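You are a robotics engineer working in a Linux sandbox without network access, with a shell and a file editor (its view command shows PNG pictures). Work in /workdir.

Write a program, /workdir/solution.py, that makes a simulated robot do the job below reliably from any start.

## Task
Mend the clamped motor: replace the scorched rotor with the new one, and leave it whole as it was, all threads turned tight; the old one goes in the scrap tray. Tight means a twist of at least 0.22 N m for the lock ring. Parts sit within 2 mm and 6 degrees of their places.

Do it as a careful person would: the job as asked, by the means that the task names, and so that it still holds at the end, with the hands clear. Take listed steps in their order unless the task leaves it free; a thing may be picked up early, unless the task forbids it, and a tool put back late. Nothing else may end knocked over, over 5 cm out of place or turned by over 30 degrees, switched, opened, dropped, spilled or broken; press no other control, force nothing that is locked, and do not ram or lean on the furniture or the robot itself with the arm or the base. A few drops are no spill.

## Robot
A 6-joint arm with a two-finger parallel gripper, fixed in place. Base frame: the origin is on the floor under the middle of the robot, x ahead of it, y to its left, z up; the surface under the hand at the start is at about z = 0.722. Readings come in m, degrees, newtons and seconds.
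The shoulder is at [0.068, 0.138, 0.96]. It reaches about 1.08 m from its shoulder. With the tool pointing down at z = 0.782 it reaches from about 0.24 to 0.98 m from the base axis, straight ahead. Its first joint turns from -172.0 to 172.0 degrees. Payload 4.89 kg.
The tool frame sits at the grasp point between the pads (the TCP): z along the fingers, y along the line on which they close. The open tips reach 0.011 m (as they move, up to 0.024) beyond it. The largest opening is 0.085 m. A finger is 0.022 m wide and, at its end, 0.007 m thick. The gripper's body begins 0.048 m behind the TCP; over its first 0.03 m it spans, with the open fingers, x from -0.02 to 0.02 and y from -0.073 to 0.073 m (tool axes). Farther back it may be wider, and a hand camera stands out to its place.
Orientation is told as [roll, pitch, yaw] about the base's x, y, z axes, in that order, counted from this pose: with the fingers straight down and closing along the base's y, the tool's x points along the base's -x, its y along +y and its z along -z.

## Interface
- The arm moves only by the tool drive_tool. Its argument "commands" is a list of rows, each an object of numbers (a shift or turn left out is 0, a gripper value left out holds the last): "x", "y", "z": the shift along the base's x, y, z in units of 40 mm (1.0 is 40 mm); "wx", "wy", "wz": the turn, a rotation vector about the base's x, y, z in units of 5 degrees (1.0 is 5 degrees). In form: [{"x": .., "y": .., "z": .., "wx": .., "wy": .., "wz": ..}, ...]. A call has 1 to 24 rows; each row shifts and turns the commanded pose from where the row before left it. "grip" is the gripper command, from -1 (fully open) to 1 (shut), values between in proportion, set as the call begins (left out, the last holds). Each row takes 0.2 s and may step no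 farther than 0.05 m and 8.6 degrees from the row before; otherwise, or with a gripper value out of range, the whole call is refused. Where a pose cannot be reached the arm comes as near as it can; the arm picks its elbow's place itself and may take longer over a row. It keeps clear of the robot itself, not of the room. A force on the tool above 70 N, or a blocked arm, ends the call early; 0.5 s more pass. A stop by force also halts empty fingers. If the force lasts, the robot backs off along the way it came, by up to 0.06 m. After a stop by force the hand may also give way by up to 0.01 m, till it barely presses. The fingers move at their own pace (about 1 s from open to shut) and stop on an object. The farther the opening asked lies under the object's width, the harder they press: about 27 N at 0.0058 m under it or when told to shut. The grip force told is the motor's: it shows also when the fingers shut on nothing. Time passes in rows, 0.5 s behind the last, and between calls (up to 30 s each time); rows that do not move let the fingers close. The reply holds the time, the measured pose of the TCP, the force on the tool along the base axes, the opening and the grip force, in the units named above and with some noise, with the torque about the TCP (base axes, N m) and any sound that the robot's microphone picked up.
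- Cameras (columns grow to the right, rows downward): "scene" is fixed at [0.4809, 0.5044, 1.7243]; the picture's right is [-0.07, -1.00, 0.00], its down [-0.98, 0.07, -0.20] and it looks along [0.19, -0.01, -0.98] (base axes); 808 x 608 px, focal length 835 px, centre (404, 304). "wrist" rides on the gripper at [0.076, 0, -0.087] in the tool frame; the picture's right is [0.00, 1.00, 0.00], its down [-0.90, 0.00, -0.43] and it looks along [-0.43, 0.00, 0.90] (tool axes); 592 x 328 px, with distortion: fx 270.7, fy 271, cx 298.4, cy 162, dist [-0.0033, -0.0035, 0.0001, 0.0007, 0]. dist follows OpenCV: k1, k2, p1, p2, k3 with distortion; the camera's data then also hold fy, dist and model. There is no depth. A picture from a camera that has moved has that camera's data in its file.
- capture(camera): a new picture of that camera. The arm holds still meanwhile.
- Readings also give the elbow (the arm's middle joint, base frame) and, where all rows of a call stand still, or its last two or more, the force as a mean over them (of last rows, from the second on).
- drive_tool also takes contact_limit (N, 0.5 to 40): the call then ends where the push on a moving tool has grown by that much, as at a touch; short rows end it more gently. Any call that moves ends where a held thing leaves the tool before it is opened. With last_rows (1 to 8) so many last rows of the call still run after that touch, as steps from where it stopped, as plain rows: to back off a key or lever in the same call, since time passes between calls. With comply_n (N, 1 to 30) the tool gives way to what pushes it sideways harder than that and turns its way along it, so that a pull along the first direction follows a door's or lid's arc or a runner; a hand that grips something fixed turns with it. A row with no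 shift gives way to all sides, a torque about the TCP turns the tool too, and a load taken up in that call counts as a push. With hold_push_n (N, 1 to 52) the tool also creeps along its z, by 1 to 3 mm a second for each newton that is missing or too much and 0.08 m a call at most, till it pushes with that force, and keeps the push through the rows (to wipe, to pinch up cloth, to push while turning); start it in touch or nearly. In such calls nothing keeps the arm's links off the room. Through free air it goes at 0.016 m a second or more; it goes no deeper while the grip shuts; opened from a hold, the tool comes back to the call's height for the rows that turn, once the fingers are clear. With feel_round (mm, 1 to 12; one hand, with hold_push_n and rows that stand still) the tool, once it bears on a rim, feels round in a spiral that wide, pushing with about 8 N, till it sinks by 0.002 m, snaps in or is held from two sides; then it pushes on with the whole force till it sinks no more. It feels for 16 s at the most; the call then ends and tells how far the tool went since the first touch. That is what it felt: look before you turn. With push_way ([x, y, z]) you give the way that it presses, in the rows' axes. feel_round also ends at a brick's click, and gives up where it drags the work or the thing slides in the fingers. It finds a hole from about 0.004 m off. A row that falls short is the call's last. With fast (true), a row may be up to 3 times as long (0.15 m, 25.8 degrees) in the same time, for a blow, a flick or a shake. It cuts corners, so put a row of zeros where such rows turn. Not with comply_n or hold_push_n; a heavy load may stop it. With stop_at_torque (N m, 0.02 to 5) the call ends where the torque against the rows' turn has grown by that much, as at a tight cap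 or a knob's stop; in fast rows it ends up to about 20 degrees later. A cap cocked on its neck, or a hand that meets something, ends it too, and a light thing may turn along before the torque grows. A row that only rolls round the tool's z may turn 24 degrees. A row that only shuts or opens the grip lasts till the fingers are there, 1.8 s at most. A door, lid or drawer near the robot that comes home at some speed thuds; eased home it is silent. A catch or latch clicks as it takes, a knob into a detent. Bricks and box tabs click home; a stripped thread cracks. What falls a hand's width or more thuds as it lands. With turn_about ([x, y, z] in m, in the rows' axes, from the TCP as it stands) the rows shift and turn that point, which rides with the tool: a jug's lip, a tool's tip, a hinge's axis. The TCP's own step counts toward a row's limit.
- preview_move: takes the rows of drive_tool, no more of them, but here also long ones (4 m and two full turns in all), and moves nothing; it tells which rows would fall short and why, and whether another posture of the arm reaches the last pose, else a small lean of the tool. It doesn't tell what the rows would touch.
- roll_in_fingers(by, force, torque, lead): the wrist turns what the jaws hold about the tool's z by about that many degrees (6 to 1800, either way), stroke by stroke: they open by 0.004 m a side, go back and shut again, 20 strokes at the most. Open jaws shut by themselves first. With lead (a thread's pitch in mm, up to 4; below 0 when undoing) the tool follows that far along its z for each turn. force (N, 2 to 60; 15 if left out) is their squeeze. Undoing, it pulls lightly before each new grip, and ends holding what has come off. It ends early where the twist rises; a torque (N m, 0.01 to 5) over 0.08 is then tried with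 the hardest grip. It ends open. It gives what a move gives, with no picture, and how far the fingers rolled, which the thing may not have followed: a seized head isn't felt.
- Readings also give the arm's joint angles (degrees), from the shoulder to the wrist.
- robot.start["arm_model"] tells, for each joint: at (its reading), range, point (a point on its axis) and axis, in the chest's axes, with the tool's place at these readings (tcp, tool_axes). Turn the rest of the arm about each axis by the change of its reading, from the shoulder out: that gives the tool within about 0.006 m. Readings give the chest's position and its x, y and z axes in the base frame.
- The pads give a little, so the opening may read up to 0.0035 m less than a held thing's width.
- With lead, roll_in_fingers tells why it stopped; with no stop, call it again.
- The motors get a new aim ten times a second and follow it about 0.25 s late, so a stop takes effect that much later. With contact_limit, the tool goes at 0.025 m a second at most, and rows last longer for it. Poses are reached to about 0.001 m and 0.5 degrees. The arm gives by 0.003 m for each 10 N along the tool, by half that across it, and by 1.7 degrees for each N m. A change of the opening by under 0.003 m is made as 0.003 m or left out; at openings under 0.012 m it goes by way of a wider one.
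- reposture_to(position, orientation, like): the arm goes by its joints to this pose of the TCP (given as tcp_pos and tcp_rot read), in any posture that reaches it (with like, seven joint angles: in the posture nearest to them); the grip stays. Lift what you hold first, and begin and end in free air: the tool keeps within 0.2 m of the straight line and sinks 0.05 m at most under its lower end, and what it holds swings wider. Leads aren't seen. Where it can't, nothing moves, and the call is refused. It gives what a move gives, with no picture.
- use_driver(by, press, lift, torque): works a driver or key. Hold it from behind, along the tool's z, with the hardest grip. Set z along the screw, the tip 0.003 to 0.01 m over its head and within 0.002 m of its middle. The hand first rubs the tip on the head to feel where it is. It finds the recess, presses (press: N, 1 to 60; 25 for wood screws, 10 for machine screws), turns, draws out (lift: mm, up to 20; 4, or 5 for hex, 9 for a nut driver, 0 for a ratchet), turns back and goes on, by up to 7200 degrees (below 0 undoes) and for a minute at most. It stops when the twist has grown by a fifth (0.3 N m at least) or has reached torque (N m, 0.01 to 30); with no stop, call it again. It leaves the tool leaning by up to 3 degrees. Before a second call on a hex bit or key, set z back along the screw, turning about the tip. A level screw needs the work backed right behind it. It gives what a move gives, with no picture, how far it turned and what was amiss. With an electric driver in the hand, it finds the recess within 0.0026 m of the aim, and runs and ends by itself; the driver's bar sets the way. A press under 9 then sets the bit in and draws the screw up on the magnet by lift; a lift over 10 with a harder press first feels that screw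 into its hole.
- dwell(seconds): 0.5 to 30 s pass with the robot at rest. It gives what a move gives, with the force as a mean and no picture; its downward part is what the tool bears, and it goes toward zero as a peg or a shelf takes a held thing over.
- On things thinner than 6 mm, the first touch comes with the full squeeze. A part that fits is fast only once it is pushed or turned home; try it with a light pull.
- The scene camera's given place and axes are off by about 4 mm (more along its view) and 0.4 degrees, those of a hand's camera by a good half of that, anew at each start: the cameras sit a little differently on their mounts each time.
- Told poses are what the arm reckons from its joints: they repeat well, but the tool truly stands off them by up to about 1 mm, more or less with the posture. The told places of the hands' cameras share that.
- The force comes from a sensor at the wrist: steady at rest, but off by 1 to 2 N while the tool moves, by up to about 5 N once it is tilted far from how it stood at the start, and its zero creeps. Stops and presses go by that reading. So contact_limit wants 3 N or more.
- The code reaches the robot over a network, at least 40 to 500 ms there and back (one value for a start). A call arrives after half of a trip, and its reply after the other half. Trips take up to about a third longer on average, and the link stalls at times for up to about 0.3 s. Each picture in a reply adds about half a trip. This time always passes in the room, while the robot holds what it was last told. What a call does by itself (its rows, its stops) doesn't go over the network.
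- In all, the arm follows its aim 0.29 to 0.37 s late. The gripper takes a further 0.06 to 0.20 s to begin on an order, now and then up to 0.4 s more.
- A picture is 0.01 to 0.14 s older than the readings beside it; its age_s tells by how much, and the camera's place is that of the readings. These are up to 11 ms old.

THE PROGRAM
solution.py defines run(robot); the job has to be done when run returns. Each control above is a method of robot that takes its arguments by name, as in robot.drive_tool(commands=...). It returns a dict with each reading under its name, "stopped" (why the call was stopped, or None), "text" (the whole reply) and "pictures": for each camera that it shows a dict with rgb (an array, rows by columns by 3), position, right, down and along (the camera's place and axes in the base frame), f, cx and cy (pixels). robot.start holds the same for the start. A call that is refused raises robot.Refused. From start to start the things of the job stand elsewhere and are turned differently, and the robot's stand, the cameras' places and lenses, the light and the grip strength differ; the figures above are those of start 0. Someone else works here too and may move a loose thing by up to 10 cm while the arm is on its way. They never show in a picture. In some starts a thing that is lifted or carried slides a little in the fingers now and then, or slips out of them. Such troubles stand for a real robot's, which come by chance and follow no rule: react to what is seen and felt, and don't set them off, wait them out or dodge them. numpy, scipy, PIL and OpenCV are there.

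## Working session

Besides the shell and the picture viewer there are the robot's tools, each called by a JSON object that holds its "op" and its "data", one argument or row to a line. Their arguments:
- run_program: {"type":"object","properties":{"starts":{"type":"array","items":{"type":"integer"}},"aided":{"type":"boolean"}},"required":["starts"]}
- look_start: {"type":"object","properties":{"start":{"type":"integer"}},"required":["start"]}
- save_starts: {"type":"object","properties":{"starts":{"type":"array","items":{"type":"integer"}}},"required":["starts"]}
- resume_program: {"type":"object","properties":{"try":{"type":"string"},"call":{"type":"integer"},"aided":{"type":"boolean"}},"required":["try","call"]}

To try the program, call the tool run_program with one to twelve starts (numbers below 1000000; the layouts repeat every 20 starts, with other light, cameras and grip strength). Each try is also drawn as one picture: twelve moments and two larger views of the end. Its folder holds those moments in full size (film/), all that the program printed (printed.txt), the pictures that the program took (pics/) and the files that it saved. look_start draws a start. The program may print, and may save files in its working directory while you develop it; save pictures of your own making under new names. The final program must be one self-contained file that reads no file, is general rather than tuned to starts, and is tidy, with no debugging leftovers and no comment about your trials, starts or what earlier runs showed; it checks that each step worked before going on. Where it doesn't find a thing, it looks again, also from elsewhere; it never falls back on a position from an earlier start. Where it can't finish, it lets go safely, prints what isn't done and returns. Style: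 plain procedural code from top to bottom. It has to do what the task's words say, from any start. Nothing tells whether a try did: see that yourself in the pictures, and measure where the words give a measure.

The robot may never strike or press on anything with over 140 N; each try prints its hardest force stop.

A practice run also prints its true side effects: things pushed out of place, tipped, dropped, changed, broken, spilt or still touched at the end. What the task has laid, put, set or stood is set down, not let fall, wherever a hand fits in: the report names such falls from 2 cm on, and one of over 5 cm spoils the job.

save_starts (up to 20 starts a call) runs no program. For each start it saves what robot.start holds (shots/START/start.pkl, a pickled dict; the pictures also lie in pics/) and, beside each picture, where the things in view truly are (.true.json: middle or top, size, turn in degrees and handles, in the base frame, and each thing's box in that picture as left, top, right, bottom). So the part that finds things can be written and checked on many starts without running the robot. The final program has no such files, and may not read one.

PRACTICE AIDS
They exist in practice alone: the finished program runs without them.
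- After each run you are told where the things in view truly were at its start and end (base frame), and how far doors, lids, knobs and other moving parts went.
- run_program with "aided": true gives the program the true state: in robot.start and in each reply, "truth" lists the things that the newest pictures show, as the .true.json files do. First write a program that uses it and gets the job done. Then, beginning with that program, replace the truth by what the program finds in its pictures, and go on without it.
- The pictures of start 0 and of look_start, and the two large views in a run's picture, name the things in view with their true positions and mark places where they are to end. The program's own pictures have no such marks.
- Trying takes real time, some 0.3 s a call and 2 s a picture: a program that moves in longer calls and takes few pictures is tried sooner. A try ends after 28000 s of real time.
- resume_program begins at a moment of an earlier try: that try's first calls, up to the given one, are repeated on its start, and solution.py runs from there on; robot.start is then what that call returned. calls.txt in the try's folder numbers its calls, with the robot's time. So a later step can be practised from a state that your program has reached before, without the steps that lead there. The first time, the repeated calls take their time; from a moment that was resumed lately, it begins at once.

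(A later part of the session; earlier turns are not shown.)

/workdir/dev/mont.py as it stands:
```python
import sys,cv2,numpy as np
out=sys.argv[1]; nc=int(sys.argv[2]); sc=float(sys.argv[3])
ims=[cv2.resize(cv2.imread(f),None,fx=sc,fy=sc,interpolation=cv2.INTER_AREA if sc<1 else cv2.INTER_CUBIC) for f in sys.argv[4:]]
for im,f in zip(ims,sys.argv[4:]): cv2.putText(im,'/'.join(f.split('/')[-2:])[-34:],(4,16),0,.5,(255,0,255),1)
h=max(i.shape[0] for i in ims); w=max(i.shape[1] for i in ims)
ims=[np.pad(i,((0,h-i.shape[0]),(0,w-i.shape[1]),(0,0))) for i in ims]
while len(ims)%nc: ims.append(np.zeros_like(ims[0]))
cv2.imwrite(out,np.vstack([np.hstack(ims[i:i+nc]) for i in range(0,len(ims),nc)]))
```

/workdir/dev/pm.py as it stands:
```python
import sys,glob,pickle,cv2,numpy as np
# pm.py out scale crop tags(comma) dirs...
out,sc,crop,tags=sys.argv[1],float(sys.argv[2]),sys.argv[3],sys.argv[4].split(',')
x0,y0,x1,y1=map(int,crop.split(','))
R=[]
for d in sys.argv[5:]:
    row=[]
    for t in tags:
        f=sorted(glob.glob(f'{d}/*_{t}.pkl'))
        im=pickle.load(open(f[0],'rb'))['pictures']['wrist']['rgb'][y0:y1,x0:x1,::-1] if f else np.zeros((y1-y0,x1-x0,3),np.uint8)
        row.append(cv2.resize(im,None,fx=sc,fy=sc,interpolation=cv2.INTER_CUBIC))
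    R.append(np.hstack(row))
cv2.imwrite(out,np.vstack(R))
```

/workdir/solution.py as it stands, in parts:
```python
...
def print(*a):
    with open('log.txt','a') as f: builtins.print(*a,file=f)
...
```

View /workdir/v.png

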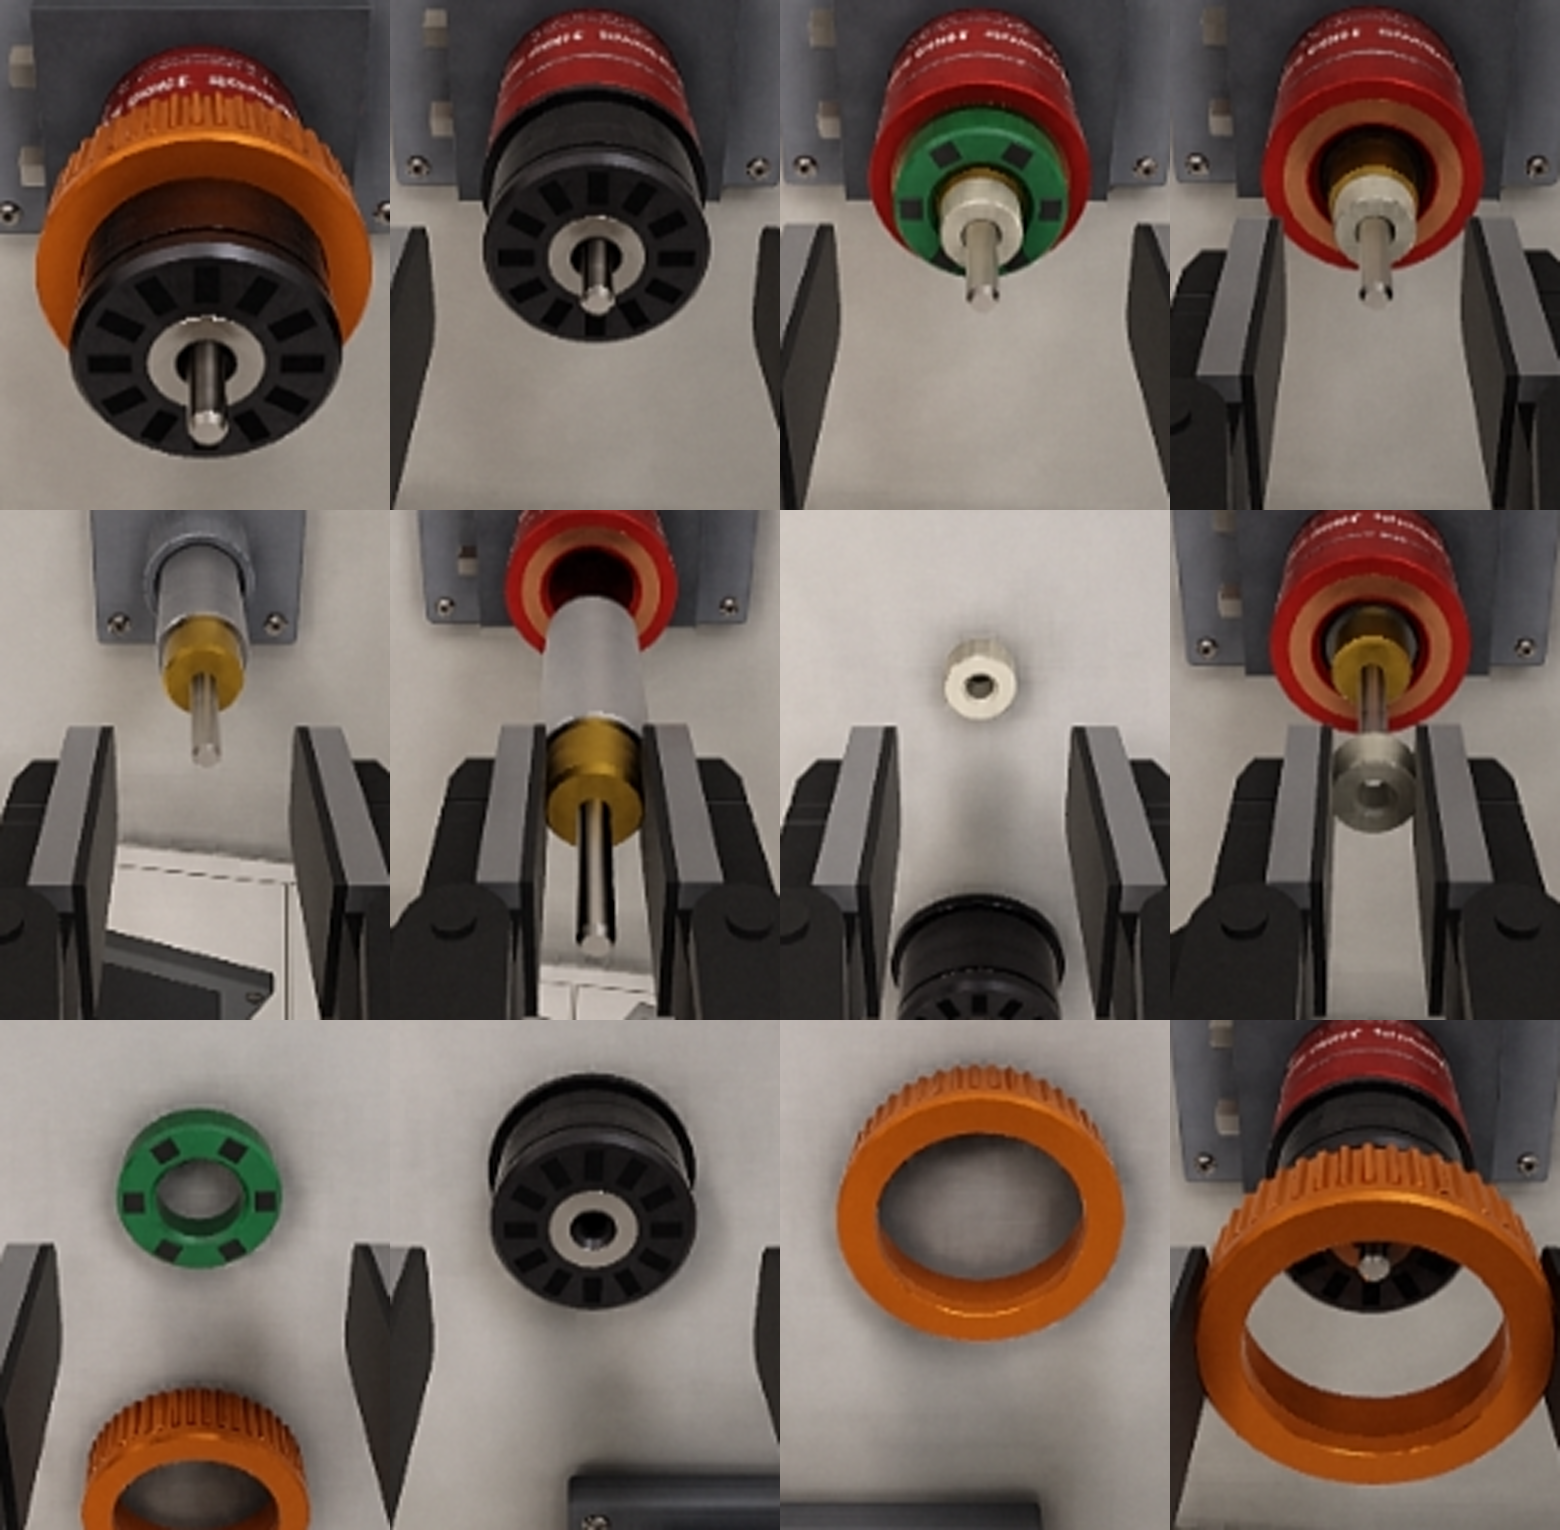

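```bash
cd /workdir && cat > dev/vis0.py <<'EOF'
import numpy as np, cv2, pickle, glob
from scipy.spatial.transform import Rotation as Rot
from scipy.optimize import minimize, least_squares
from scipy.ndimage import map_coordinates
UP=np.array([0,0,1.])
def toolR(r): return Rot.from_euler('xyz',r['tcp_rot'],degrees=True).as_matrix()@np.diag([-1,1,-1])
def mkview(pic,cal=np.zeros(6)):
    K=np.array([[pic['f'],0,pic['cx']],[0,pic.get('fy',pic['f']),pic['cy']],[0,0,1.]])
    rgb=np.asarray(pic['rgb'])
    if 'dist' in pic: rgb=cv2.undistort(rgb,K,np.array(pic['dist'],float))
    A=np.array([pic['right'],pic['down'],pic['along']],float)
    s=cv2.GaussianBlur(np.sqrt(rgb.astype(np.float32)+10),(0,0),.7)
    g=np.dstack([cv2.Sobel(s,-1,1,0,ksize=1),cv2.Sobel(s,-1,0,1,ksize=1)])/2
    v=dict(rgb=rgb,K=K,g=g,eye0=np.array(pic['position'],float),A0=A)
    return setcal(v,cal)
def setcal(v,cal):
    v['eye']=v['eye0']+cal[:3]@v['A0']; v['A']=Rot.from_rotvec(cal[3:]).as_matrix()@v['A0']; return v
def project(v,P):
    q=(P-v['eye'])@v['A'].T@v['K'].T
    return q[...,:2]/q[...,2:]
def frame(axis):
    e=np.cross([0,1,0] if abs(axis[1])<.9 else [1,0,0],axis); e/=np.linalg.norm(e)
    return np.array([e,np.cross(axis,e),axis])
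def outline(shape,foot,axis,eye,n=72):
    F=frame(axis); e=F@(eye-foot)*1e3
    a=np.arange(n)*2*np.pi/n; c,s,o=np.cos(a),np.sin(a),np.ones(n)
    P=[];T=[]
    for r,z in shape['rims']:
        P.append(np.c_[r*c,r*s,z*o]); T.append(np.c_[-s,c,0*o])
    P=np.vstack(P);T=np.vstack(T)
    d=e-P; d/=np.linalg.norm(d,axis=1)[:,None]
    Q=P[:,None]+d[:,None]*np.geomspace(1.2,120,60)[:,None]
    rr=np.hypot(Q[...,0],Q[...,1]); hid=np.zeros(len(P),bool)
    for ri,ro,z0,z1 in shape['solids']: hid|=((rr>ri)&(rr<ro)&(Q[...,2]>z0)&(Q[...,2]<z1)).any(1)
    return P*1e-3,T,~hid
def sample(g,uv):
    uv=uv.reshape(-1,2)
    return np.stack([map_coordinates(g[...,k],[uv[:,1],uv[:,0]],order=1,mode='constant') for k in range(6)],1)
def score(v,ol,foot,axis,per=False):
    P,T,w=ol; F=frame(axis); X=foot+P@F
    uv=project(v,X); t=project(v,X+1e-4*T@F)-uv; t/=np.linalg.norm(t,axis=1)[:,None]
    g=sample(v['g'],uv); d=(g[:,:3]*t[:,1:]-g[:,3:]*t[:,:1])*w[:,None]
    m=np.linalg.norm(d.reshape(-1,4,3).mean(1),axis=1)
    s=np.log1p(m/.3)
    return s if per else s.sum()/(w.sum()/4)
def draw(v,ol,foot,axis,box=60,sc=4):
    P,T,w=ol; uv=project(v,foot+P@frame(axis))[w]; c=np.round(uv.mean(0)).astype(int)
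    im=cv2.getRectSubPix(v['rgb'],(2*box+1,2*box+1),tuple(map(float,c)))[...,::-1]
    im=cv2.resize(im,None,fx=sc,fy=sc,interpolation=cv2.INTER_CUBIC)
    for p in uv: cv2.circle(im,tuple(np.round(((p-c+box+.5)*sc-.5)).astype(int)),1,(255,255,0),-1)
    return im
def load(d,tag):
    f=sorted(glob.glob(f'{d}/*_{tag}.pkl'))
    return pickle.load(open(f[0],'rb')) if f else None
def truth(r,name):
    for t in r['truth']:
        if name in t['name'] and 'centre' in t: return t
RUNS=['runs/014_start1']+['runs/015_start%d'%i for i in (5,7,9,13,14,16)]
EOF
cat > dev/t1.py <<'EOF'
import sys; sys.path.insert(0,'dev')
from vis0 import *
np.set_printoptions(precision=2,suppress=True,linewidth=150)
# motor: fit the bell's top circles, radii free
cals={}
for d in RUNS:
    obs=[]
    for tag in ['s0','s1','s2','s3','s4','s5']:
        r=load(d,tag); v=mkview(r['pictures']['wrist']); M=np.array([*truth(r,'lock')['centre'][:2],.824])
        sh=dict(rims=[(7.7,0),(18.5,0),(26,-17)],solids=[(0,2.5,0,12),(0,18.5,-24,0)])
        ol=outline(sh,M,UP,v['eye'])
        g=[(score(v,ol,M+[x,y,0],UP),x,y) for x in np.arange(-6,6.1,.5)*1e-3 for y in np.arange(-6,6.1,.5)*1e-3]
        _,x,y=max(g)
        def f(p):
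            s=dict(sh,rims=[(p[2],0),(p[3],0),(p[4],-17)]); o=outline(dict(s,solids=[]),M,UP,v['eye'])
            return -score(v,(o[0],o[1],ol[2]),M+[p[0]/1e3,p[1]/1e3,0],UP)
        p0=np.array([x*1e3,y*1e3,7.7,18.5,26]); res=minimize(f,p0,method='Nelder-Mead',options=dict(initial_simplex=np.vstack([p0,p0+.3*np.eye(5)]),xatol=.01,fatol=1e-4))
        obs.append((v,project(v,M+[res.x[0]/1e3,res.x[1]/1e3,0])))
        if d==RUNS[-1]: print(tag,res.x,-res.fun)
    def res(p):
        c=np.r_[p[2:5]/1e3,np.radians(p[5:])]
        return np.r_[np.concatenate([(project(setcal(v,c),M+[p[0]/1e3,p[1]/1e3,0])-uv)/.15 for v,uv in obs]),p[2:5]/2,p[5:]/.2]
    s=least_squares(res,np.zeros(8)); print(d,s.x,'rms px',np.sqrt(np.mean(s.fun[:12]**2))*.15)
    cals[d]=(np.r_[s.x[2:5]/1e3,np.radians(s.x[5:])],s.x[:2]/1e3)
pickle.dump(cals,open('dev/cals.pkl','wb'))
EOF
time python3 dev/t1.py
```

```text
runs/014_start1 [-0.35 -0.07  0.62 -0.03 -4.58 -0.22 -0.13 -0.06] rms px 0.16103294469958282
runs/015_start5 [ 0.14  0.33  2.57 -0.63 -1.91  0.24 -0.16 -0.03] rms px 0.29517611571091723
runs/015_start7 [ 0.39 -0.94  0.07 -0.42  1.46  0.01 -0.12 -0.07] rms px 0.28054713246594415
runs/015_start9 [ 0.47  0.17  0.18  0.94 -1.65 -0.53  0.1   0.06] rms px 0.36668925214223047
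runs/015_start13 [-1.06 -0.02  0.99  0.47  0.67  0.23 -0.03  0.01] rms px 0.283298293321386
runs/015_start14 [-1.12 -0.17 -0.65 -2.29  0.51 -0.14  0.01  0.  ] rms px 0.21353103267370738
s0 [ 0.3   1.43  8.   18.83 25.41] 2.140477830051594
s1 [ 0.97  1.64  8.03 18.74 25.66] 2.157013773767495
s2 [-2.18  0.86  8.03 18.71 25.63] 2.1684557845652956
s3 [-2.32 -1.71  8.1  17.95 26.  ] 2.15997842472104
s4 [-2.73 -2.19  8.09 17.83 26.27] 2.1827041222227708
s5 [ 1.93  1.9   8.15 18.89 25.96] 2.1550528542803837
runs/015_start16 [-0.46 -0.18 -2.29 -0.98  2.79  0.   -0.22 -0.12] rms px 0.30791643849630906
real	0m8.861s
user	0m8.781s
sys	0m0.186s
```

```bash
cd /workdir && cat > dev/t1.py <<'EOF'
import sys; sys.path.insert(0,'dev')
from vis0 import *
np.set_printoptions(precision=2,suppress=True,linewidth=150)
cals={}
for d in RUNS:
    obs=[];rr=[]
    for tag in ['s0','s1','s2','s3','s4','s5']:
        r=load(d,tag); v=mkview(r['pictures']['wrist']); M=np.array([*truth(r,'lock')['centre'][:2],.824])
        sh=dict(rims=[(8,0),(18.5,0),(26,-17)],solids=[(0,2.5,0,12),(0,18.5,-24,0)])
        ol=outline(sh,M,UP,v['eye'])
        g=[(score(v,ol,M+[x,y,0],UP),x,y) for x in np.arange(-6,6.1,.5)*1e-3 for y in np.arange(-6,6.1,.5)*1e-3]
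        _,x,y=max(g)
        ol=outline(dict(rims=[(8,0)],solids=[(0,3.5,0,14)]),M,UP,v['eye'])
        def f(p):
            return -score(v,(ol[0]*p[2]/8,ol[1],ol[2]),M+[p[0]/1e3,p[1]/1e3,0],UP)
        p0=np.array([x*1e3,y*1e3,8]); res=minimize(f,p0,method='Nelder-Mead',options=dict(initial_simplex=np.vstack([p0,p0+.3*np.eye(3)]),xatol=.01,fatol=1e-4))
        obs.append((v,project(v,M+[res.x[0]/1e3,res.x[1]/1e3,0]))); rr.append(res.x[2])
    def res(p):
        c=np.r_[p[2:5]/1e3,np.radians(p[5:])]
        return np.r_[np.concatenate([(project(setcal(v,c),M+[p[0]/1e3,p[1]/1e3,0])-uv)/.15 for v,uv in obs]),p[2:5]/2,p[5:]/.2]
    s=least_squares(res,np.zeros(8)); print(d,s.x,'rms px %.2f'%(np.sqrt(np.mean(s.fun[:12]**2))*.15),np.array(rr)); print('    ',s.fun[:12]*.15)
    cals[d]=(np.r_[s.x[2:5]/1e3,np.radians(s.x[5:])],s.x[:2]/1e3)
pickle.dump(cals,open('dev/cals.pkl','wb'))
EOF
time python3 dev/t1.py
```

```text
runs/014_start1 [-0.34  0.26  1.65  0.13 -4.62 -0.43  0.16  0.07] rms px 0.48 [7.9  7.71 7.68 7.63 8.35 7.56]
     [ 0.56 -0.16 -0.02 -0.29 -0.14  0.24 -1.09  0.17  0.96 -0.18 -0.3   0.17]
runs/015_start5 [ 0.25  0.21  2.56 -0.7  -1.48  0.06 -0.15 -0.04] rms px 0.08 [8.32 8.17 8.16 8.1  7.94 8.07]
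     [-0.09  0.07  0.12 -0.06  0.09 -0.12  0.01  0.06 -0.08 -0.05 -0.05  0.1 ]
runs/015_start7 [ 0.55 -0.98  0.13 -0.76  1.41  0.08 -0.09 -0.05] rms px 0.19 [8.   8.04 7.99 7.97 8.01 8.09]
     [ 0.1   0.03 -0.02  0.15  0.32 -0.02 -0.46 -0.16  0.22 -0.01 -0.15  0.01]
runs/015_start9 [ 0.38  0.43  0.97  1.26 -2.34 -0.77  0.3   0.16] rms px 0.36 [8.04 7.79 7.82 7.74 8.55 7.68]
     [ 0.23 -0.4   0.22  0.13 -0.16  0.4  -0.68 -0.04  0.71 -0.07 -0.35 -0.1 ]
runs/015_start13 [-0.86 -0.05  1.02  0.37  1.23  0.22  0.    0.02] rms px 0.17 [8.1  8.11 8.12 8.02 8.06 8.17]
     [ 0.06  0.1  -0.15  0.02 -0.01 -0.4   0.03  0.25 -0.15 -0.03  0.22  0.08]
runs/015_start14 [-0.81 -0.21 -0.52 -2.29  1.42 -0.15  0.08  0.04] rms px 0.12 [8.1  8.13 8.1  8.04 8.1  8.23]
     [ 0.01 -0.07 -0.25  0.05 -0.01  0.12  0.21 -0.05 -0.11  0.    0.15 -0.05]
runs/015_start16 [-0.28 -0.14 -2.24 -1.1   3.11 -0.   -0.19 -0.12] rms px 0.23 [8.03 8.1  8.05 8.08 8.09 8.22]
     [-0.13 -0.04  0.08  0.07 -0.13  0.38  0.43 -0.34 -0.15  0.19 -0.07 -0.26]
real	0m5.317s
user	0m5.463s
sys	0m0.117s
```

```bash
cd /workdir && python3 dev/pm.py v.png 3 250,110,350,280 s1,s2,s3,s4,s5 runs/014_start1 runs/015_start9
```

```text
(no output)
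```

View /workdir/v.png

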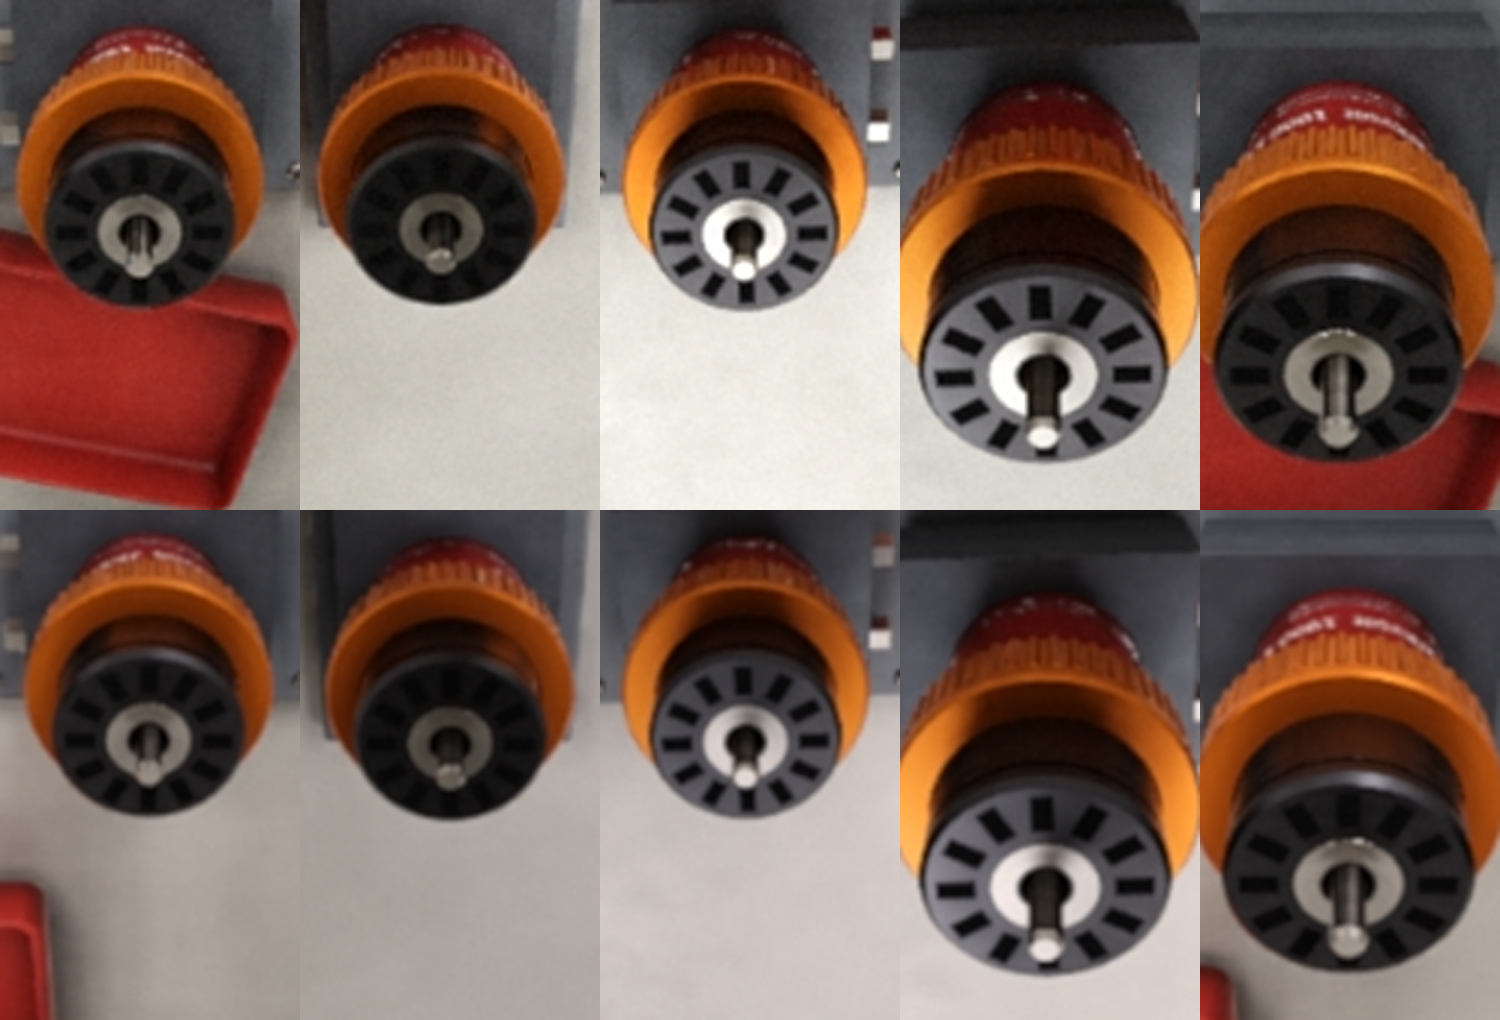

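```bash
cd /workdir && cat > dev/shapes.py <<'EOF'
SH=dict(
 lock=dict(rims=[(25.8,14.7),(19,15),(26,0),(19,13),(21.3,0)],solids=[(21.3,26,0,13),(19,26,13,15)]),
 bell=dict(rims=[(8,24),(18.6,23.6),(21,0),(3.5,24),(21,3)],solids=[(3.5,18.5,0,24),(3.5,21,0,3)]),
 sensor=dict(rims=[(16,9),(8.5,9),(16,0),(8.5,0)],solids=[(8.5,16,0,9)]),
 spacer=dict(rims=[(7,8),(3,8),(7,0)],solids=[(3,7,0,8)]),
 new=dict(rims=[(8,78),(2.5,104),(10,64),(8,64),(10,12),(2.5,78)],solids=[(0,2.5,0,104),(0,10,12,64),(0,8,64,78)]),
)
EOF
cat > dev/t2.py <<'EOF'
import sys; sys.path.insert(0,'dev')
from vis0 import *; from shapes import SH
cals=pickle.load(open('dev/cals.pkl','rb'))
d='runs/015_start16'; ims=[]
for tag,n,box in [('near_lock','lock',62),('near_bell','bell',50),('near_sensor','sensor',40),('near_spacer','spacer',25),('pre_new','new',60),('carry_new','new',75)]:
    r=load(d,tag); v=mkview(r['pictures']['wrist'],cals[d][0]); t=truth(r,n); foot=np.array([*t['centre'][:2],t['foot_top_z'][0]])+[*cals[d][1],0]
    ol=outline(SH[n],foot,UP,v['eye'])
    res=minimize(lambda p:-score(v,ol,foot+[p[0]/1e3,p[1]/1e3,0],UP),[0,0],method='Nelder-Mead',options=dict(initial_simplex=[[0,0],[.5,0],[0,.5]],xatol=.01))
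    print(tag,res.x,-res.fun); foot[:2]+=res.x/1e3
    ims.append(cv2.resize(draw(v,ol,foot,UP,box,max(3,250//box)),(500,500)))
cv2.imwrite('v.png',np.vstack([np.hstack(ims[:3]),np.hstack(ims[3:])]))
EOF
python3 dev/t2.py
```

```text
near_lock [ 0.65126735 -0.52964246] 1.5880281522832667
near_bell [-0.21413779  0.19281065] 2.326504785074209
near_sensor [-0.23236221  0.0759621 ] 1.5803969413284753
near_spacer [-0.0456053   0.26295584] 1.8501767530282642
pre_new [-0.06641591  0.25331539] 1.3205117744597457
carry_new [ 0.59521484 -0.22363281] 1.390824083386147
```

View /workdir/v.png

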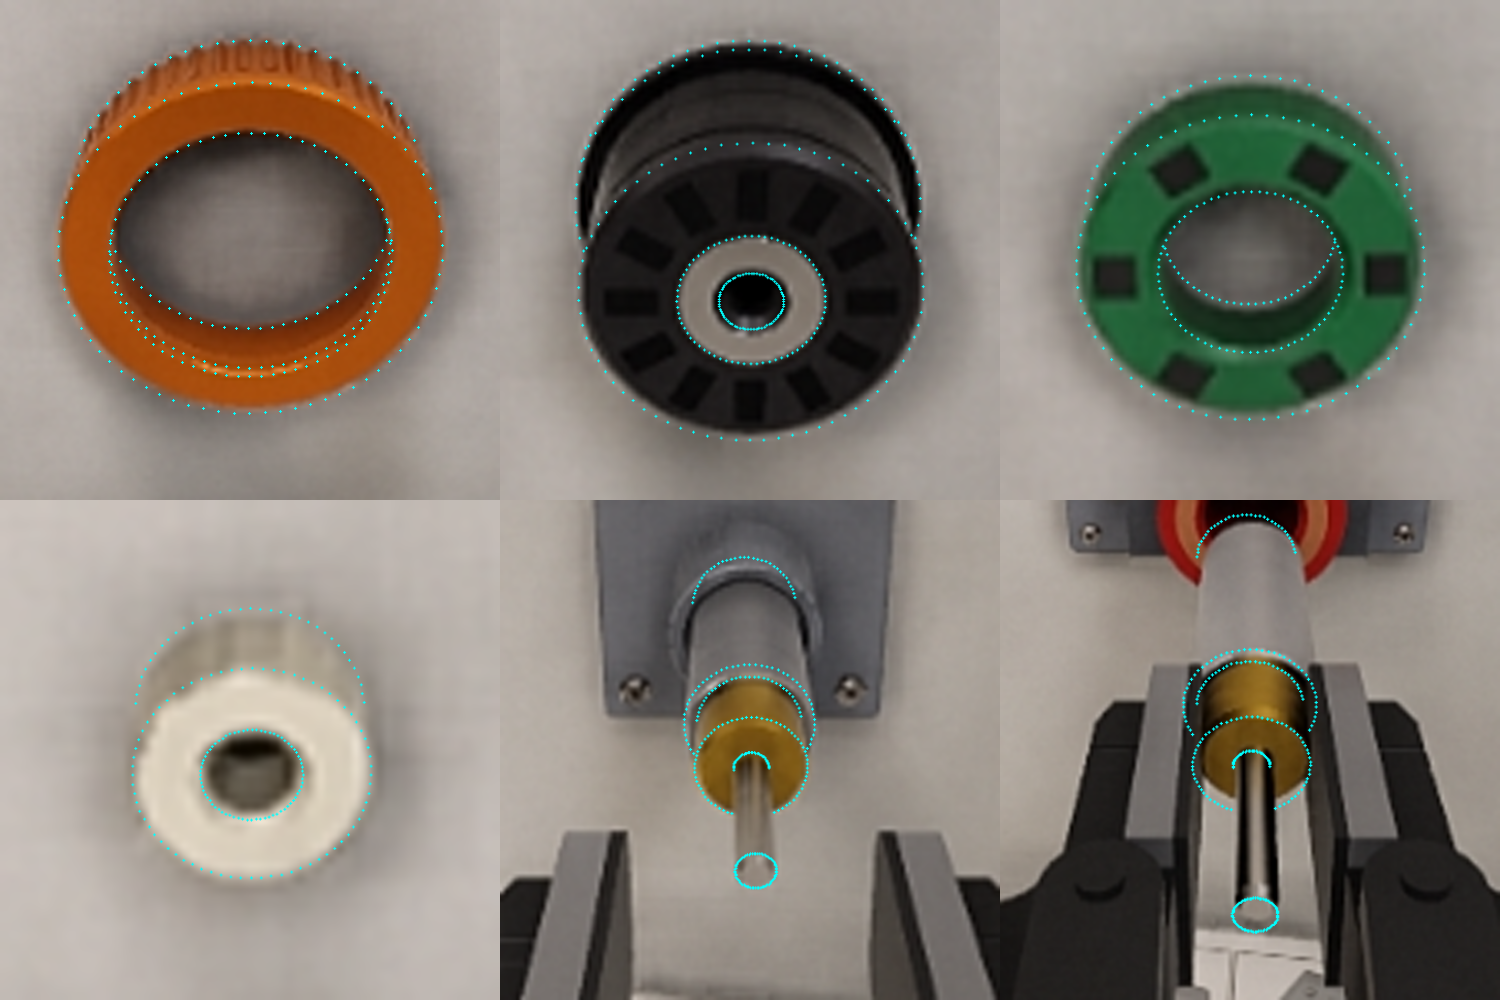

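```bash
cd /workdir && cat > dev/t3.py <<'EOF'
import sys; sys.path.insert(0,'dev')
from vis0 import *; from shapes import SH
np.set_printoptions(precision=2,suppress=True,linewidth=150)
cals=pickle.load(open('dev/cals.pkl','rb'))
def nm(f,p0,s):
    p0=np.array(p0,float); r=minimize(f,p0,method='Nelder-Mead',options=dict(initial_simplex=np.vstack([p0,p0+s*np.eye(len(p0))]),xatol=.02,fatol=1e-3)); return r.x,-r.fun
SH['housing']=dict(rims=[(21,-.3),(17,0),(13,0),(11,0)],solids=[(0,8,-5,10),(0,2.5,0,36),(11,21,-30,0)])
SH['motor']=dict(rims=[(8,24),(18.4,23.4),(25.7,6.6),(26,-8)],solids=[(0,2.5,0,36),(0,18.5,0,24),(0,26,-8,7)])
TAGS=dict(lock=['near_lock','far_lock','parked_lock','reup_lock','recarry_lock','carry_lock'],bell=['near_bell','far_bell','parked_bell','reup_bell','carry_bell','pre_bell'],
 sensor=['near_sensor','far_sensor','parked_sensor','reup_sensor','carry_sensor'],spacer=['near_spacer','far_spacer','parked_spacer','reup_spacer','carry_spacer'],new=['pre_new','up_new','grip_new','done_new'],housing=['pre_old','done_new'],motor=['s1','s2','s3','s4','s5'])
for n,tags in TAGS.items():
    V=[]
    for d in RUNS:
        for tag in tags:
            r=load(d,tag)
            if not r: continue
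            t=truth(r,n) if n not in('housing','motor') else truth(load(d,'s1'),'bell')
            if not t or t['tilt']>1.2: continue
            v=mkview(r['pictures']['wrist'],cals[d][0]); foot=np.array([*t['centre'][:2],t['foot_top_z'][0]])+[*cals[d][1],0]
            V.append([v,foot,foot.copy()])
    sh=SH[n]; sh['rims']=[list(x) for x in sh['rims']]
    for it in range(3):
        for e in V:
            v,foot,_=e; ol=outline(sh,foot,UP,v['eye']); p,s=nm(lambda p:-score(v,ol,foot+[p[0]/1e3,p[1]/1e3,0],UP),[0,0],.5); e[2]=foot+[*p/1e3,0]
        for k,(r0,z0) in enumerate(sh['rims']):
            ols=[[a[72*k:72*k+72] for a in outline(sh,f,UP,v['eye'])] for v,_,f in V]
            def f(p): return -np.mean([score(v,(np.c_[o[0][:,:2]*p[0]/r0,np.full(72,p[1]/1e3)],o[1],o[2]),ft,UP) for (v,_,ft),o in zip(V,ols) if o[2].sum()>3])
            p,s=nm(f,[r0,z0],.3); sh['rims'][k]=[round(p[0],1),round(p[1],1)]
            if it==2: print('  ',n,p,'%.2f'%s,'vis %.2f'%np.mean([o[2].mean() for o in ols]))
    E=np.array([(e[2]-e[1])[:2]*1e3 for e in V]); print(n,len(V),'err mean',E.mean(0),'sd',E.std(0),'max',np.abs(E).max(0))
EOF
time python3 dev/t3.py
```

```text
   lock [25.27 14.48] 1.76 vis 1.00
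   lock [19.13 14.78] 1.45 vis 1.00
   lock [32.67 15.05] 2.54 vis 0.02
   lock [19.13 13.64] 0.96 vis 0.35
   lock [21.49 -0.42] 1.85 vis 0.42
lock 37 err mean [ 0.5  -0.03] sd [0.37 0.29] max [1.28 0.55]
   bell [ 7.97 24.1 ] 2.42 vis 1.00
   bell [17.7 19.8] nan vis 0.00
   bell [ 13.62 -14.47] 2.92 vis 0.00
   bell [ 3.97 24.1 ] 2.37 vis 1.00
   bell [20.82  2.7 ] 2.47 vis 0.57
bell 39 err mean [-0.01  0.02] sd [0.31 0.35] max [1.19 0.91]
   sensor [15.62  8.49] 1.80 vis 1.00
   sensor [8.47 8.58] 1.50 vis 1.00
   sensor [14.7 -2.1] nan vis 0.00
   sensor [8.11 2.71] 1.81 vis 0.54
sensor 35 err mean [-0.47 -0.03] sd [0.29 0.35] max [1.02 1.05]
   spacer [6.76 8.31] 1.53 vis 1.00
   spacer [2.51 7.68] 2.08 vis 1.00
   spacer [ 3.58 -2.85] 2.67 vis 0.10
spacer 35 err mean [-0.38  0.1 ] sd [0.41 0.44] max [1.01 1.41]
   new [ 7.81 77.5 ] 1.56 vis 0.89
   new [  2.51 103.67] 1.57 vis 1.00
   new [10.35 65.69] 1.36 vis 0.69
   new [ 9.42 67.43] 1.78 vis 0.64
   new [ 9.93 21.18] 1.18 vis 0.50
   new [ 2.55 79.32] 1.53 vis 0.53
new 27 err mean [-0.28  0.2 ] sd [0.54 0.48] max [1.37 1.21]
   housing [20.41 -0.01] 1.83 vis 0.95
   housing [16.98 -0.08] 1.88 vis 0.94
   housing [12.22  0.32] 2.22 vis 0.80
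   housing [12.22  0.32] 2.22 vis 0.80
housing 14 err mean [ 0.11 -0.02] sd [0.13 0.09] max [0.35 0.15]
   motor [ 7.9  24.29] 2.34 vis 0.89
   motor [18.37 22.84] 1.95 vis 0.80
   motor [25.06  7.6 ] 1.78 vis 0.69
   motor [25.66 -7.22] 1.51 vis 0.33
motor 35 err mean [-0.   -0.15] sd [0.26 0.26] max [0.55 0.89]
numpy/_core/fromnumeric.py:3860: RuntimeWarning: Mean of empty slice.
  return _methods._mean(a, axis=axis, dtype=dtype,
numpy/_core/_methods.py:144: RuntimeWarning: invalid value encountered in scalar divide
  ret = ret.dtype.type(ret / rcount)

real	0m20.333s
user	0m20.261s
sys	0m0.509s
```

```bash
cd /workdir && python3 - <<'EOF'
import re
s=open('dev/vis0.py').read()
s=s.replace("hid|=((rr>ri)&(rr<ro)&(Q[...,2]>z0)&(Q[...,2]<z1)).any(1)","hid|=((rr>ri+(.6 if ri else -1))&(rr<ro-.6)&(Q[...,2]>z0+.5)&(Q[...,2]<z1-.5)).any(1)")
open('dev/vis0.py','w').write(s)
s=open('dev/t3.py').read()
s=s.replace("p,s=nm(f,[r0,z0],.3);","p,s=nm(lambda p:f(p)+.05*np.sum((p-R0[k])**2),[r0,z0],.3);").replace("    for it in range(3):","    R0=np.array(sh['rims'])\n    for it in range(3):")
s=s.replace("(17,0),(13,0),(11,0)]","(17,0),(12.2,0)]").replace("(0,8,-5,10),(0,2.5,0,36)","(0,9,-5,11),(0,3.5,0,37)").replace("(0,2.5,0,36),(0,18.5","(0,3.5,0,37),(0,18.5")
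open('dev/t3.py','w').write(s)
EOF
cat > dev/shapes.py <<'EOF'
SH=dict(
 lock=dict(rims=[(25.3,14.6),(19.1,14.8),(25.6,0.3),(21.5,0)],solids=[(21.3,25.7,0,13),(19,25.7,12.5,15)]),
 bell=dict(rims=[(8,24.1),(18.2,23.3),(20.7,0.3),(3.9,24.1),(20.8,2.7)],solids=[(3.5,18.5,0,24),(3.5,21,0,3)]),
 sensor=dict(rims=[(15.6,8.6),(8.5,8.6),(15.7,0.3),(8.3,0.3)],solids=[(8.3,15.7,0,9)]),
 spacer=dict(rims=[(6.8,8),(2.7,7.8),(6.8,0.2)],solids=[(2.7,6.8,0,8)]),
 new=dict(rims=[(7.8,77.6),(2.4,103.7),(10,65),(8,65),(2.5,78)],solids=[(0,3,0,104),(0,10,12,65),(0,8,64,78)]),
)
EOF
time python3 dev/t3.py 2>&1 | grep -v Warn
```

```text
   lock [25.24 14.61] 1.76 vis 1.00
   lock [19.1  14.81] 1.46 vis 1.00
   lock [25.73  0.3 ] 1.86 vis 0.46
   lock [21.24  0.09] 1.83 vis 0.45
lock 37 err mean [ 0.46 -0.03] sd [0.32 0.29] max [1.1  0.54]
   bell [ 7.96 24.21] 2.42 vis 1.00
   bell [18.34 22.81] 1.87 vis 1.00
   bell [20.43  0.49] 2.61 vis 0.46
   bell [ 3.97 24.19] 2.36 vis 1.00
   bell [20.8   2.76] 2.47 vis 0.60
bell 39 err mean [-0.1   0.02] sd [0.29 0.36] max [1.23 0.92]
   sensor [15.64  8.33] 1.79 vis 1.00
   sensor [8.48 8.36] 1.50 vis 1.00
   sensor [15.26  0.47] 1.99 vis 0.49
   sensor [8.72 1.08] 1.76 vis 0.48
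sensor 35 err mean [-0.31 -0.03] sd [0.3  0.35] max [0.72 1.01]
   spacer [6.77 8.12] 1.52 vis 1.00
   spacer [2.54 7.59] 2.08 vis 1.00
   spacer [6.68 0.08] 1.21 vis 0.60
spacer 35 err mean [-0.33  0.11] sd [0.4  0.43] max [1.02 1.48]
   new [ 7.83 77.35] 1.56 vis 0.89
   new [  2.5  103.51] 1.55 vis 1.00
   new [ 9.08 65.95] 1.67 vis 0.67
   new [ 8.73 65.36] 1.71 vis 0.63
   new [ 2.45 78.65] 1.48 vis 0.53
new 27 err mean [-0.18  0.19] sd [0.47 0.45] max [1.07 1.17]
   housing [20.44 -0.09] 1.82 vis 0.94
   housing [16.99 -0.05] 1.90 vis 0.93
   housing [12.18  0.14] 2.28 vis 0.76
housing 14 err mean [ 0.11 -0.02] sd [0.14 0.09] max [0.31 0.16]
   motor [ 7.91 24.22] 2.37 vis 0.87
   motor [18.4  22.85] 1.95 vis 1.00
   motor [25.16  7.08] 1.76 vis 0.72
   motor [25.66 -7.81] 1.53 vis 0.44
motor 35 err mean [ 0.   -0.12] sd [0.23 0.24] max [0.52 0.84]
real	0m20.329s
user	0m20.224s
sys	0m0.471s
```

```bash
cd /workdir && cat > dev/t4.py <<'EOF'
import sys; sys.path.insert(0,'dev')
from vis0 import *
np.set_printoptions(precision=2,suppress=True,linewidth=170)
cals=pickle.load(open('dev/cals.pkl','rb'))
def norm(rgb):
    f=cv2.GaussianBlur(rgb.astype(np.float32),(0,0),.8); s=f[::4,::4].reshape(-1,3)
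    ok=(s.min(1)>.7*s.max(1)); s=s[ok]; s=s[s.sum(1)>np.percentile(s.sum(1),40)]
    w=np.median(s,0); return f/w,w
PR=[('lock top','lock',22.3,15,['near_lock','far_lock','recarry_lock','s0','s3']),('lock side','lock',26,7,['near_lock','recarry_lock','s0']),('bell','bell',13,24,['near_bell','far_bell','recarry_bell','s0','s3']),('bell ann','bell',6,24,['near_bell','far_bell','recarry_bell','s0']),
('sensor','sensor',9.8,9,['near_sensor','far_sensor','recarry_sensor','pre_sensor']),('sensor side','sensor',16,4,['near_sensor','recarry_sensor']),('spacer','spacer',4.8,8,['near_spacer','far_spacer','recarry_spacer','pre_spacer']),('spacer side','spacer',7,4,['near_spacer','far_spacer','recarry_spacer']),('table','spacer',14,0,['near_spacer','far_spacer']),
('brass','new',5.5,78,['far_new','pre_new','carry_new','s0']),('brass side','new',8,72,['pre_new','carry_new']),('core','new',10,45,['pre_new','carry_new']),('old brass','scorch',5.5,78,['pre_old']),('copper','scorch',14.5,68,['pre_old']),('red','scorch',19,68,['pre_old'])]
for lab,n,r0,z0,tags in PR:
  for tag in tags:
    H=[]
    for d in RUNS:
        r=load(d,tag)
        if not r: continue
        t=truth(r,n)
        if not t: continue
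        v=mkview(r['pictures']['wrist'],cals[d][0]); foot=np.array([*t['centre'][:2],t['foot_top_z'][0]])+[*cals[d][1],0]
        e=v['eye']-foot; a=np.arctan2(e[1],e[0])+np.linspace(-.9,.9,15)
        uv=project(v,foot+np.c_[r0*np.cos(a),r0*np.sin(a),z0+0*a]/1e3).round().astype(int)
        f,w=norm(v['rgb']); h=cv2.cvtColor(f,cv2.COLOR_RGB2HSV)[uv[:,1].clip(0,327),uv[:,0].clip(0,591)]; h[:,0]=(h[:,0]+60)%360-60; H.append(h)
    H=np.vstack(H); print('%-12s %-15s'%(lab,tag),'H',np.percentile(H[:,0],[3,50,97]).round(),'S',np.percentile(H[:,1],[3,50,97]),'V',np.percentile(H[:,2],[3,50,97]))
print([norm(pickle.load(open(f'shots/{i}/start.pkl','rb'))['pictures']['wrist']['rgb'])[1].round().tolist() for i in range(0,20,2)])
EOF
python3 dev/t4.py; python3 dev/mont.py v.png 4 0.55 shots/{0,1,2,3,4,6,8,9,10,11,12,17}/pics/000_wrist.png
```

```text
lock top     near_lock       H [25. 26. 27.] S [0.92 0.94 0.95] V [0.76 0.79 0.85]
lock top     far_lock        H [25. 26. 27.] S [0.91 0.93 0.94] V [0.78 0.81 0.85]
lock top     recarry_lock    H [23. 24. 26.] S [0.92 0.94 0.96] V [0.66 0.7  0.82]
lock top     s0              H [22. 23. 24.] S [0.93 0.96 0.98] V [0.53 0.62 0.69]
lock top     s3              H [18. 21. 28.] S [0.85 0.94 0.99] V [0.26 0.42 0.95]
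lock side    near_lock       H [20. 22. 24.] S [0.38 0.68 0.77] V [0.67 0.73 0.8 ]
lock side    recarry_lock    H [22. 24. 25.] S [0.58 0.78 0.86] V [0.78 0.85 0.92]
lock side    s0              H [14. 20. 23.] S [0.47 0.63 0.74] V [0.53 0.7  0.82]
bell         near_bell       H [-44.  14. 297.] S [0.02 0.05 0.11] V [0.05 0.1  0.14]
bell         far_bell        H [-50.  12. 295.] S [0.02 0.05 0.08] V [0.07 0.09 0.12]
bell         recarry_bell    H [-47.  11. 292.] S [0.02 0.05 0.14] V [0.04 0.1  0.15]
bell         s0              H [-54.  24. 286.] S [0.02 0.06 0.13] V [0.06 0.09 0.13]
bell         s3              H [-45. 248. 278.] S [0.02 0.07 0.13] V [0.06 0.26 0.45]
bell ann     near_bell       H [26. 34. 46.] S [0.06 0.09 0.11] V [0.6  0.65 0.68]
bell ann     far_bell        H [27. 36. 52.] S [0.07 0.11 0.12] V [0.45 0.49 0.52]
bell ann     recarry_bell    H [28. 35. 47.] S [0.05 0.08 0.1 ] V [0.64 0.69 0.74]
bell ann     s0              H [28. 33. 41.] S [0.08 0.12 0.16] V [0.38 0.47 0.53]
sensor       near_sensor     H [137. 142. 145.] S [0.45 0.55 0.64] V [0.36 0.43 0.55]
sensor       far_sensor      H [136. 141. 146.] S [0.46 0.55 0.63] V [0.34 0.42 0.52]
sensor       recarry_sensor  H [ 20. 131. 140.] S [0.01 0.34 0.56] V [0.27 0.39 0.8 ]
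sensor       pre_sensor      H [109. 131. 141.] S [0.4  0.54 0.63] V [0.23 0.31 0.41]
sensor side  near_sensor     H [128. 136. 143.] S [0.07 0.28 0.49] V [0.38 0.48 0.66]
sensor side  recarry_sensor  H [ 16. 136. 145.] S [0.01 0.44 0.64] V [0.46 0.55 0.88]
spacer       near_spacer     H [45. 48. 52.] S [0.07 0.07 0.09] V [1.   1.04 1.08]
spacer       far_spacer      H [46. 50. 57.] S [0.05 0.07 0.09] V [0.91 1.02 1.06]
spacer       recarry_spacer  H [39. 46. 60.] S [0.09 0.13 0.17] V [0.4  0.54 0.69]
spacer       pre_spacer      H [43. 48. 54.] S [0.09 0.12 0.15] V [0.65 0.7  0.86]
spacer side  near_spacer     H [40. 46. 54.] S [0.07 0.11 0.14] V [0.67 0.77 0.87]
spacer side  far_spacer      H [43. 47. 59.] S [0.04 0.07 0.09] V [0.71 0.83 0.99]
spacer side  recarry_spacer  H [38. 46. 64.] S [0.07 0.11 0.21] V [0.27 0.75 1.01]
table        near_spacer     H [-18.  44. 227.] S [0.   0.01 0.02] V [0.89 0.94 0.98]
table        far_spacer      H [ 31. 126. 263.] S [0.   0.01 0.02] V [0.91 0.95 0.98]
brass        far_new         H [40. 41. 43.] S [0.79 0.82 0.87] V [0.53 0.59 0.64]
brass        pre_new         H [40. 41. 42.] S [0.79 0.82 0.87] V [0.55 0.64 0.71]
brass        carry_new       H [39. 40. 41.] S [0.79 0.82 0.86] V [0.47 0.54 0.63]
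brass        s0              H [41. 42. 44.] S [0.73 0.78 0.81] V [0.64 0.71 0.84]
brass side   pre_new         H [37. 40. 42.] S [0.4  0.66 0.71] V [0.59 0.65 0.74]
brass side   carry_new       H [28. 40. 43.] S [0.65 0.75 0.88] V [0.13 0.59 0.76]
core         pre_new         H [209. 225. 241.] S [0.02 0.05 0.08] V [0.5  0.58 0.66]
core         carry_new       H [-49.  34. 293.] S [0.01 0.01 0.13] V [0.6  0.73 0.82]
old brass    pre_old         H [37. 39. 42.] S [0.8  0.86 0.91] V [0.47 0.56 0.67]
copper       pre_old         H [18. 19. 21.] S [0.64 0.69 0.73] V [0.5  0.57 0.68]
red          pre_old         H [1. 2. 3.] S [0.88 0.91 0.93] V [0.53 0.59 0.65]
[[187.0, 192.0, 183.0], [200.0, 194.0, 182.0], [227.0, 228.0, 218.0], [199.0, 192.0, 180.0], [215.0, 209.0, 199.0], [200.0, 204.0, 197.0], [181.0, 180.0, 166.0], [198.0, 194.0, 186.0], [198.0, 190.0, 185.0], [211.0, 212.0, 199.0]]
```

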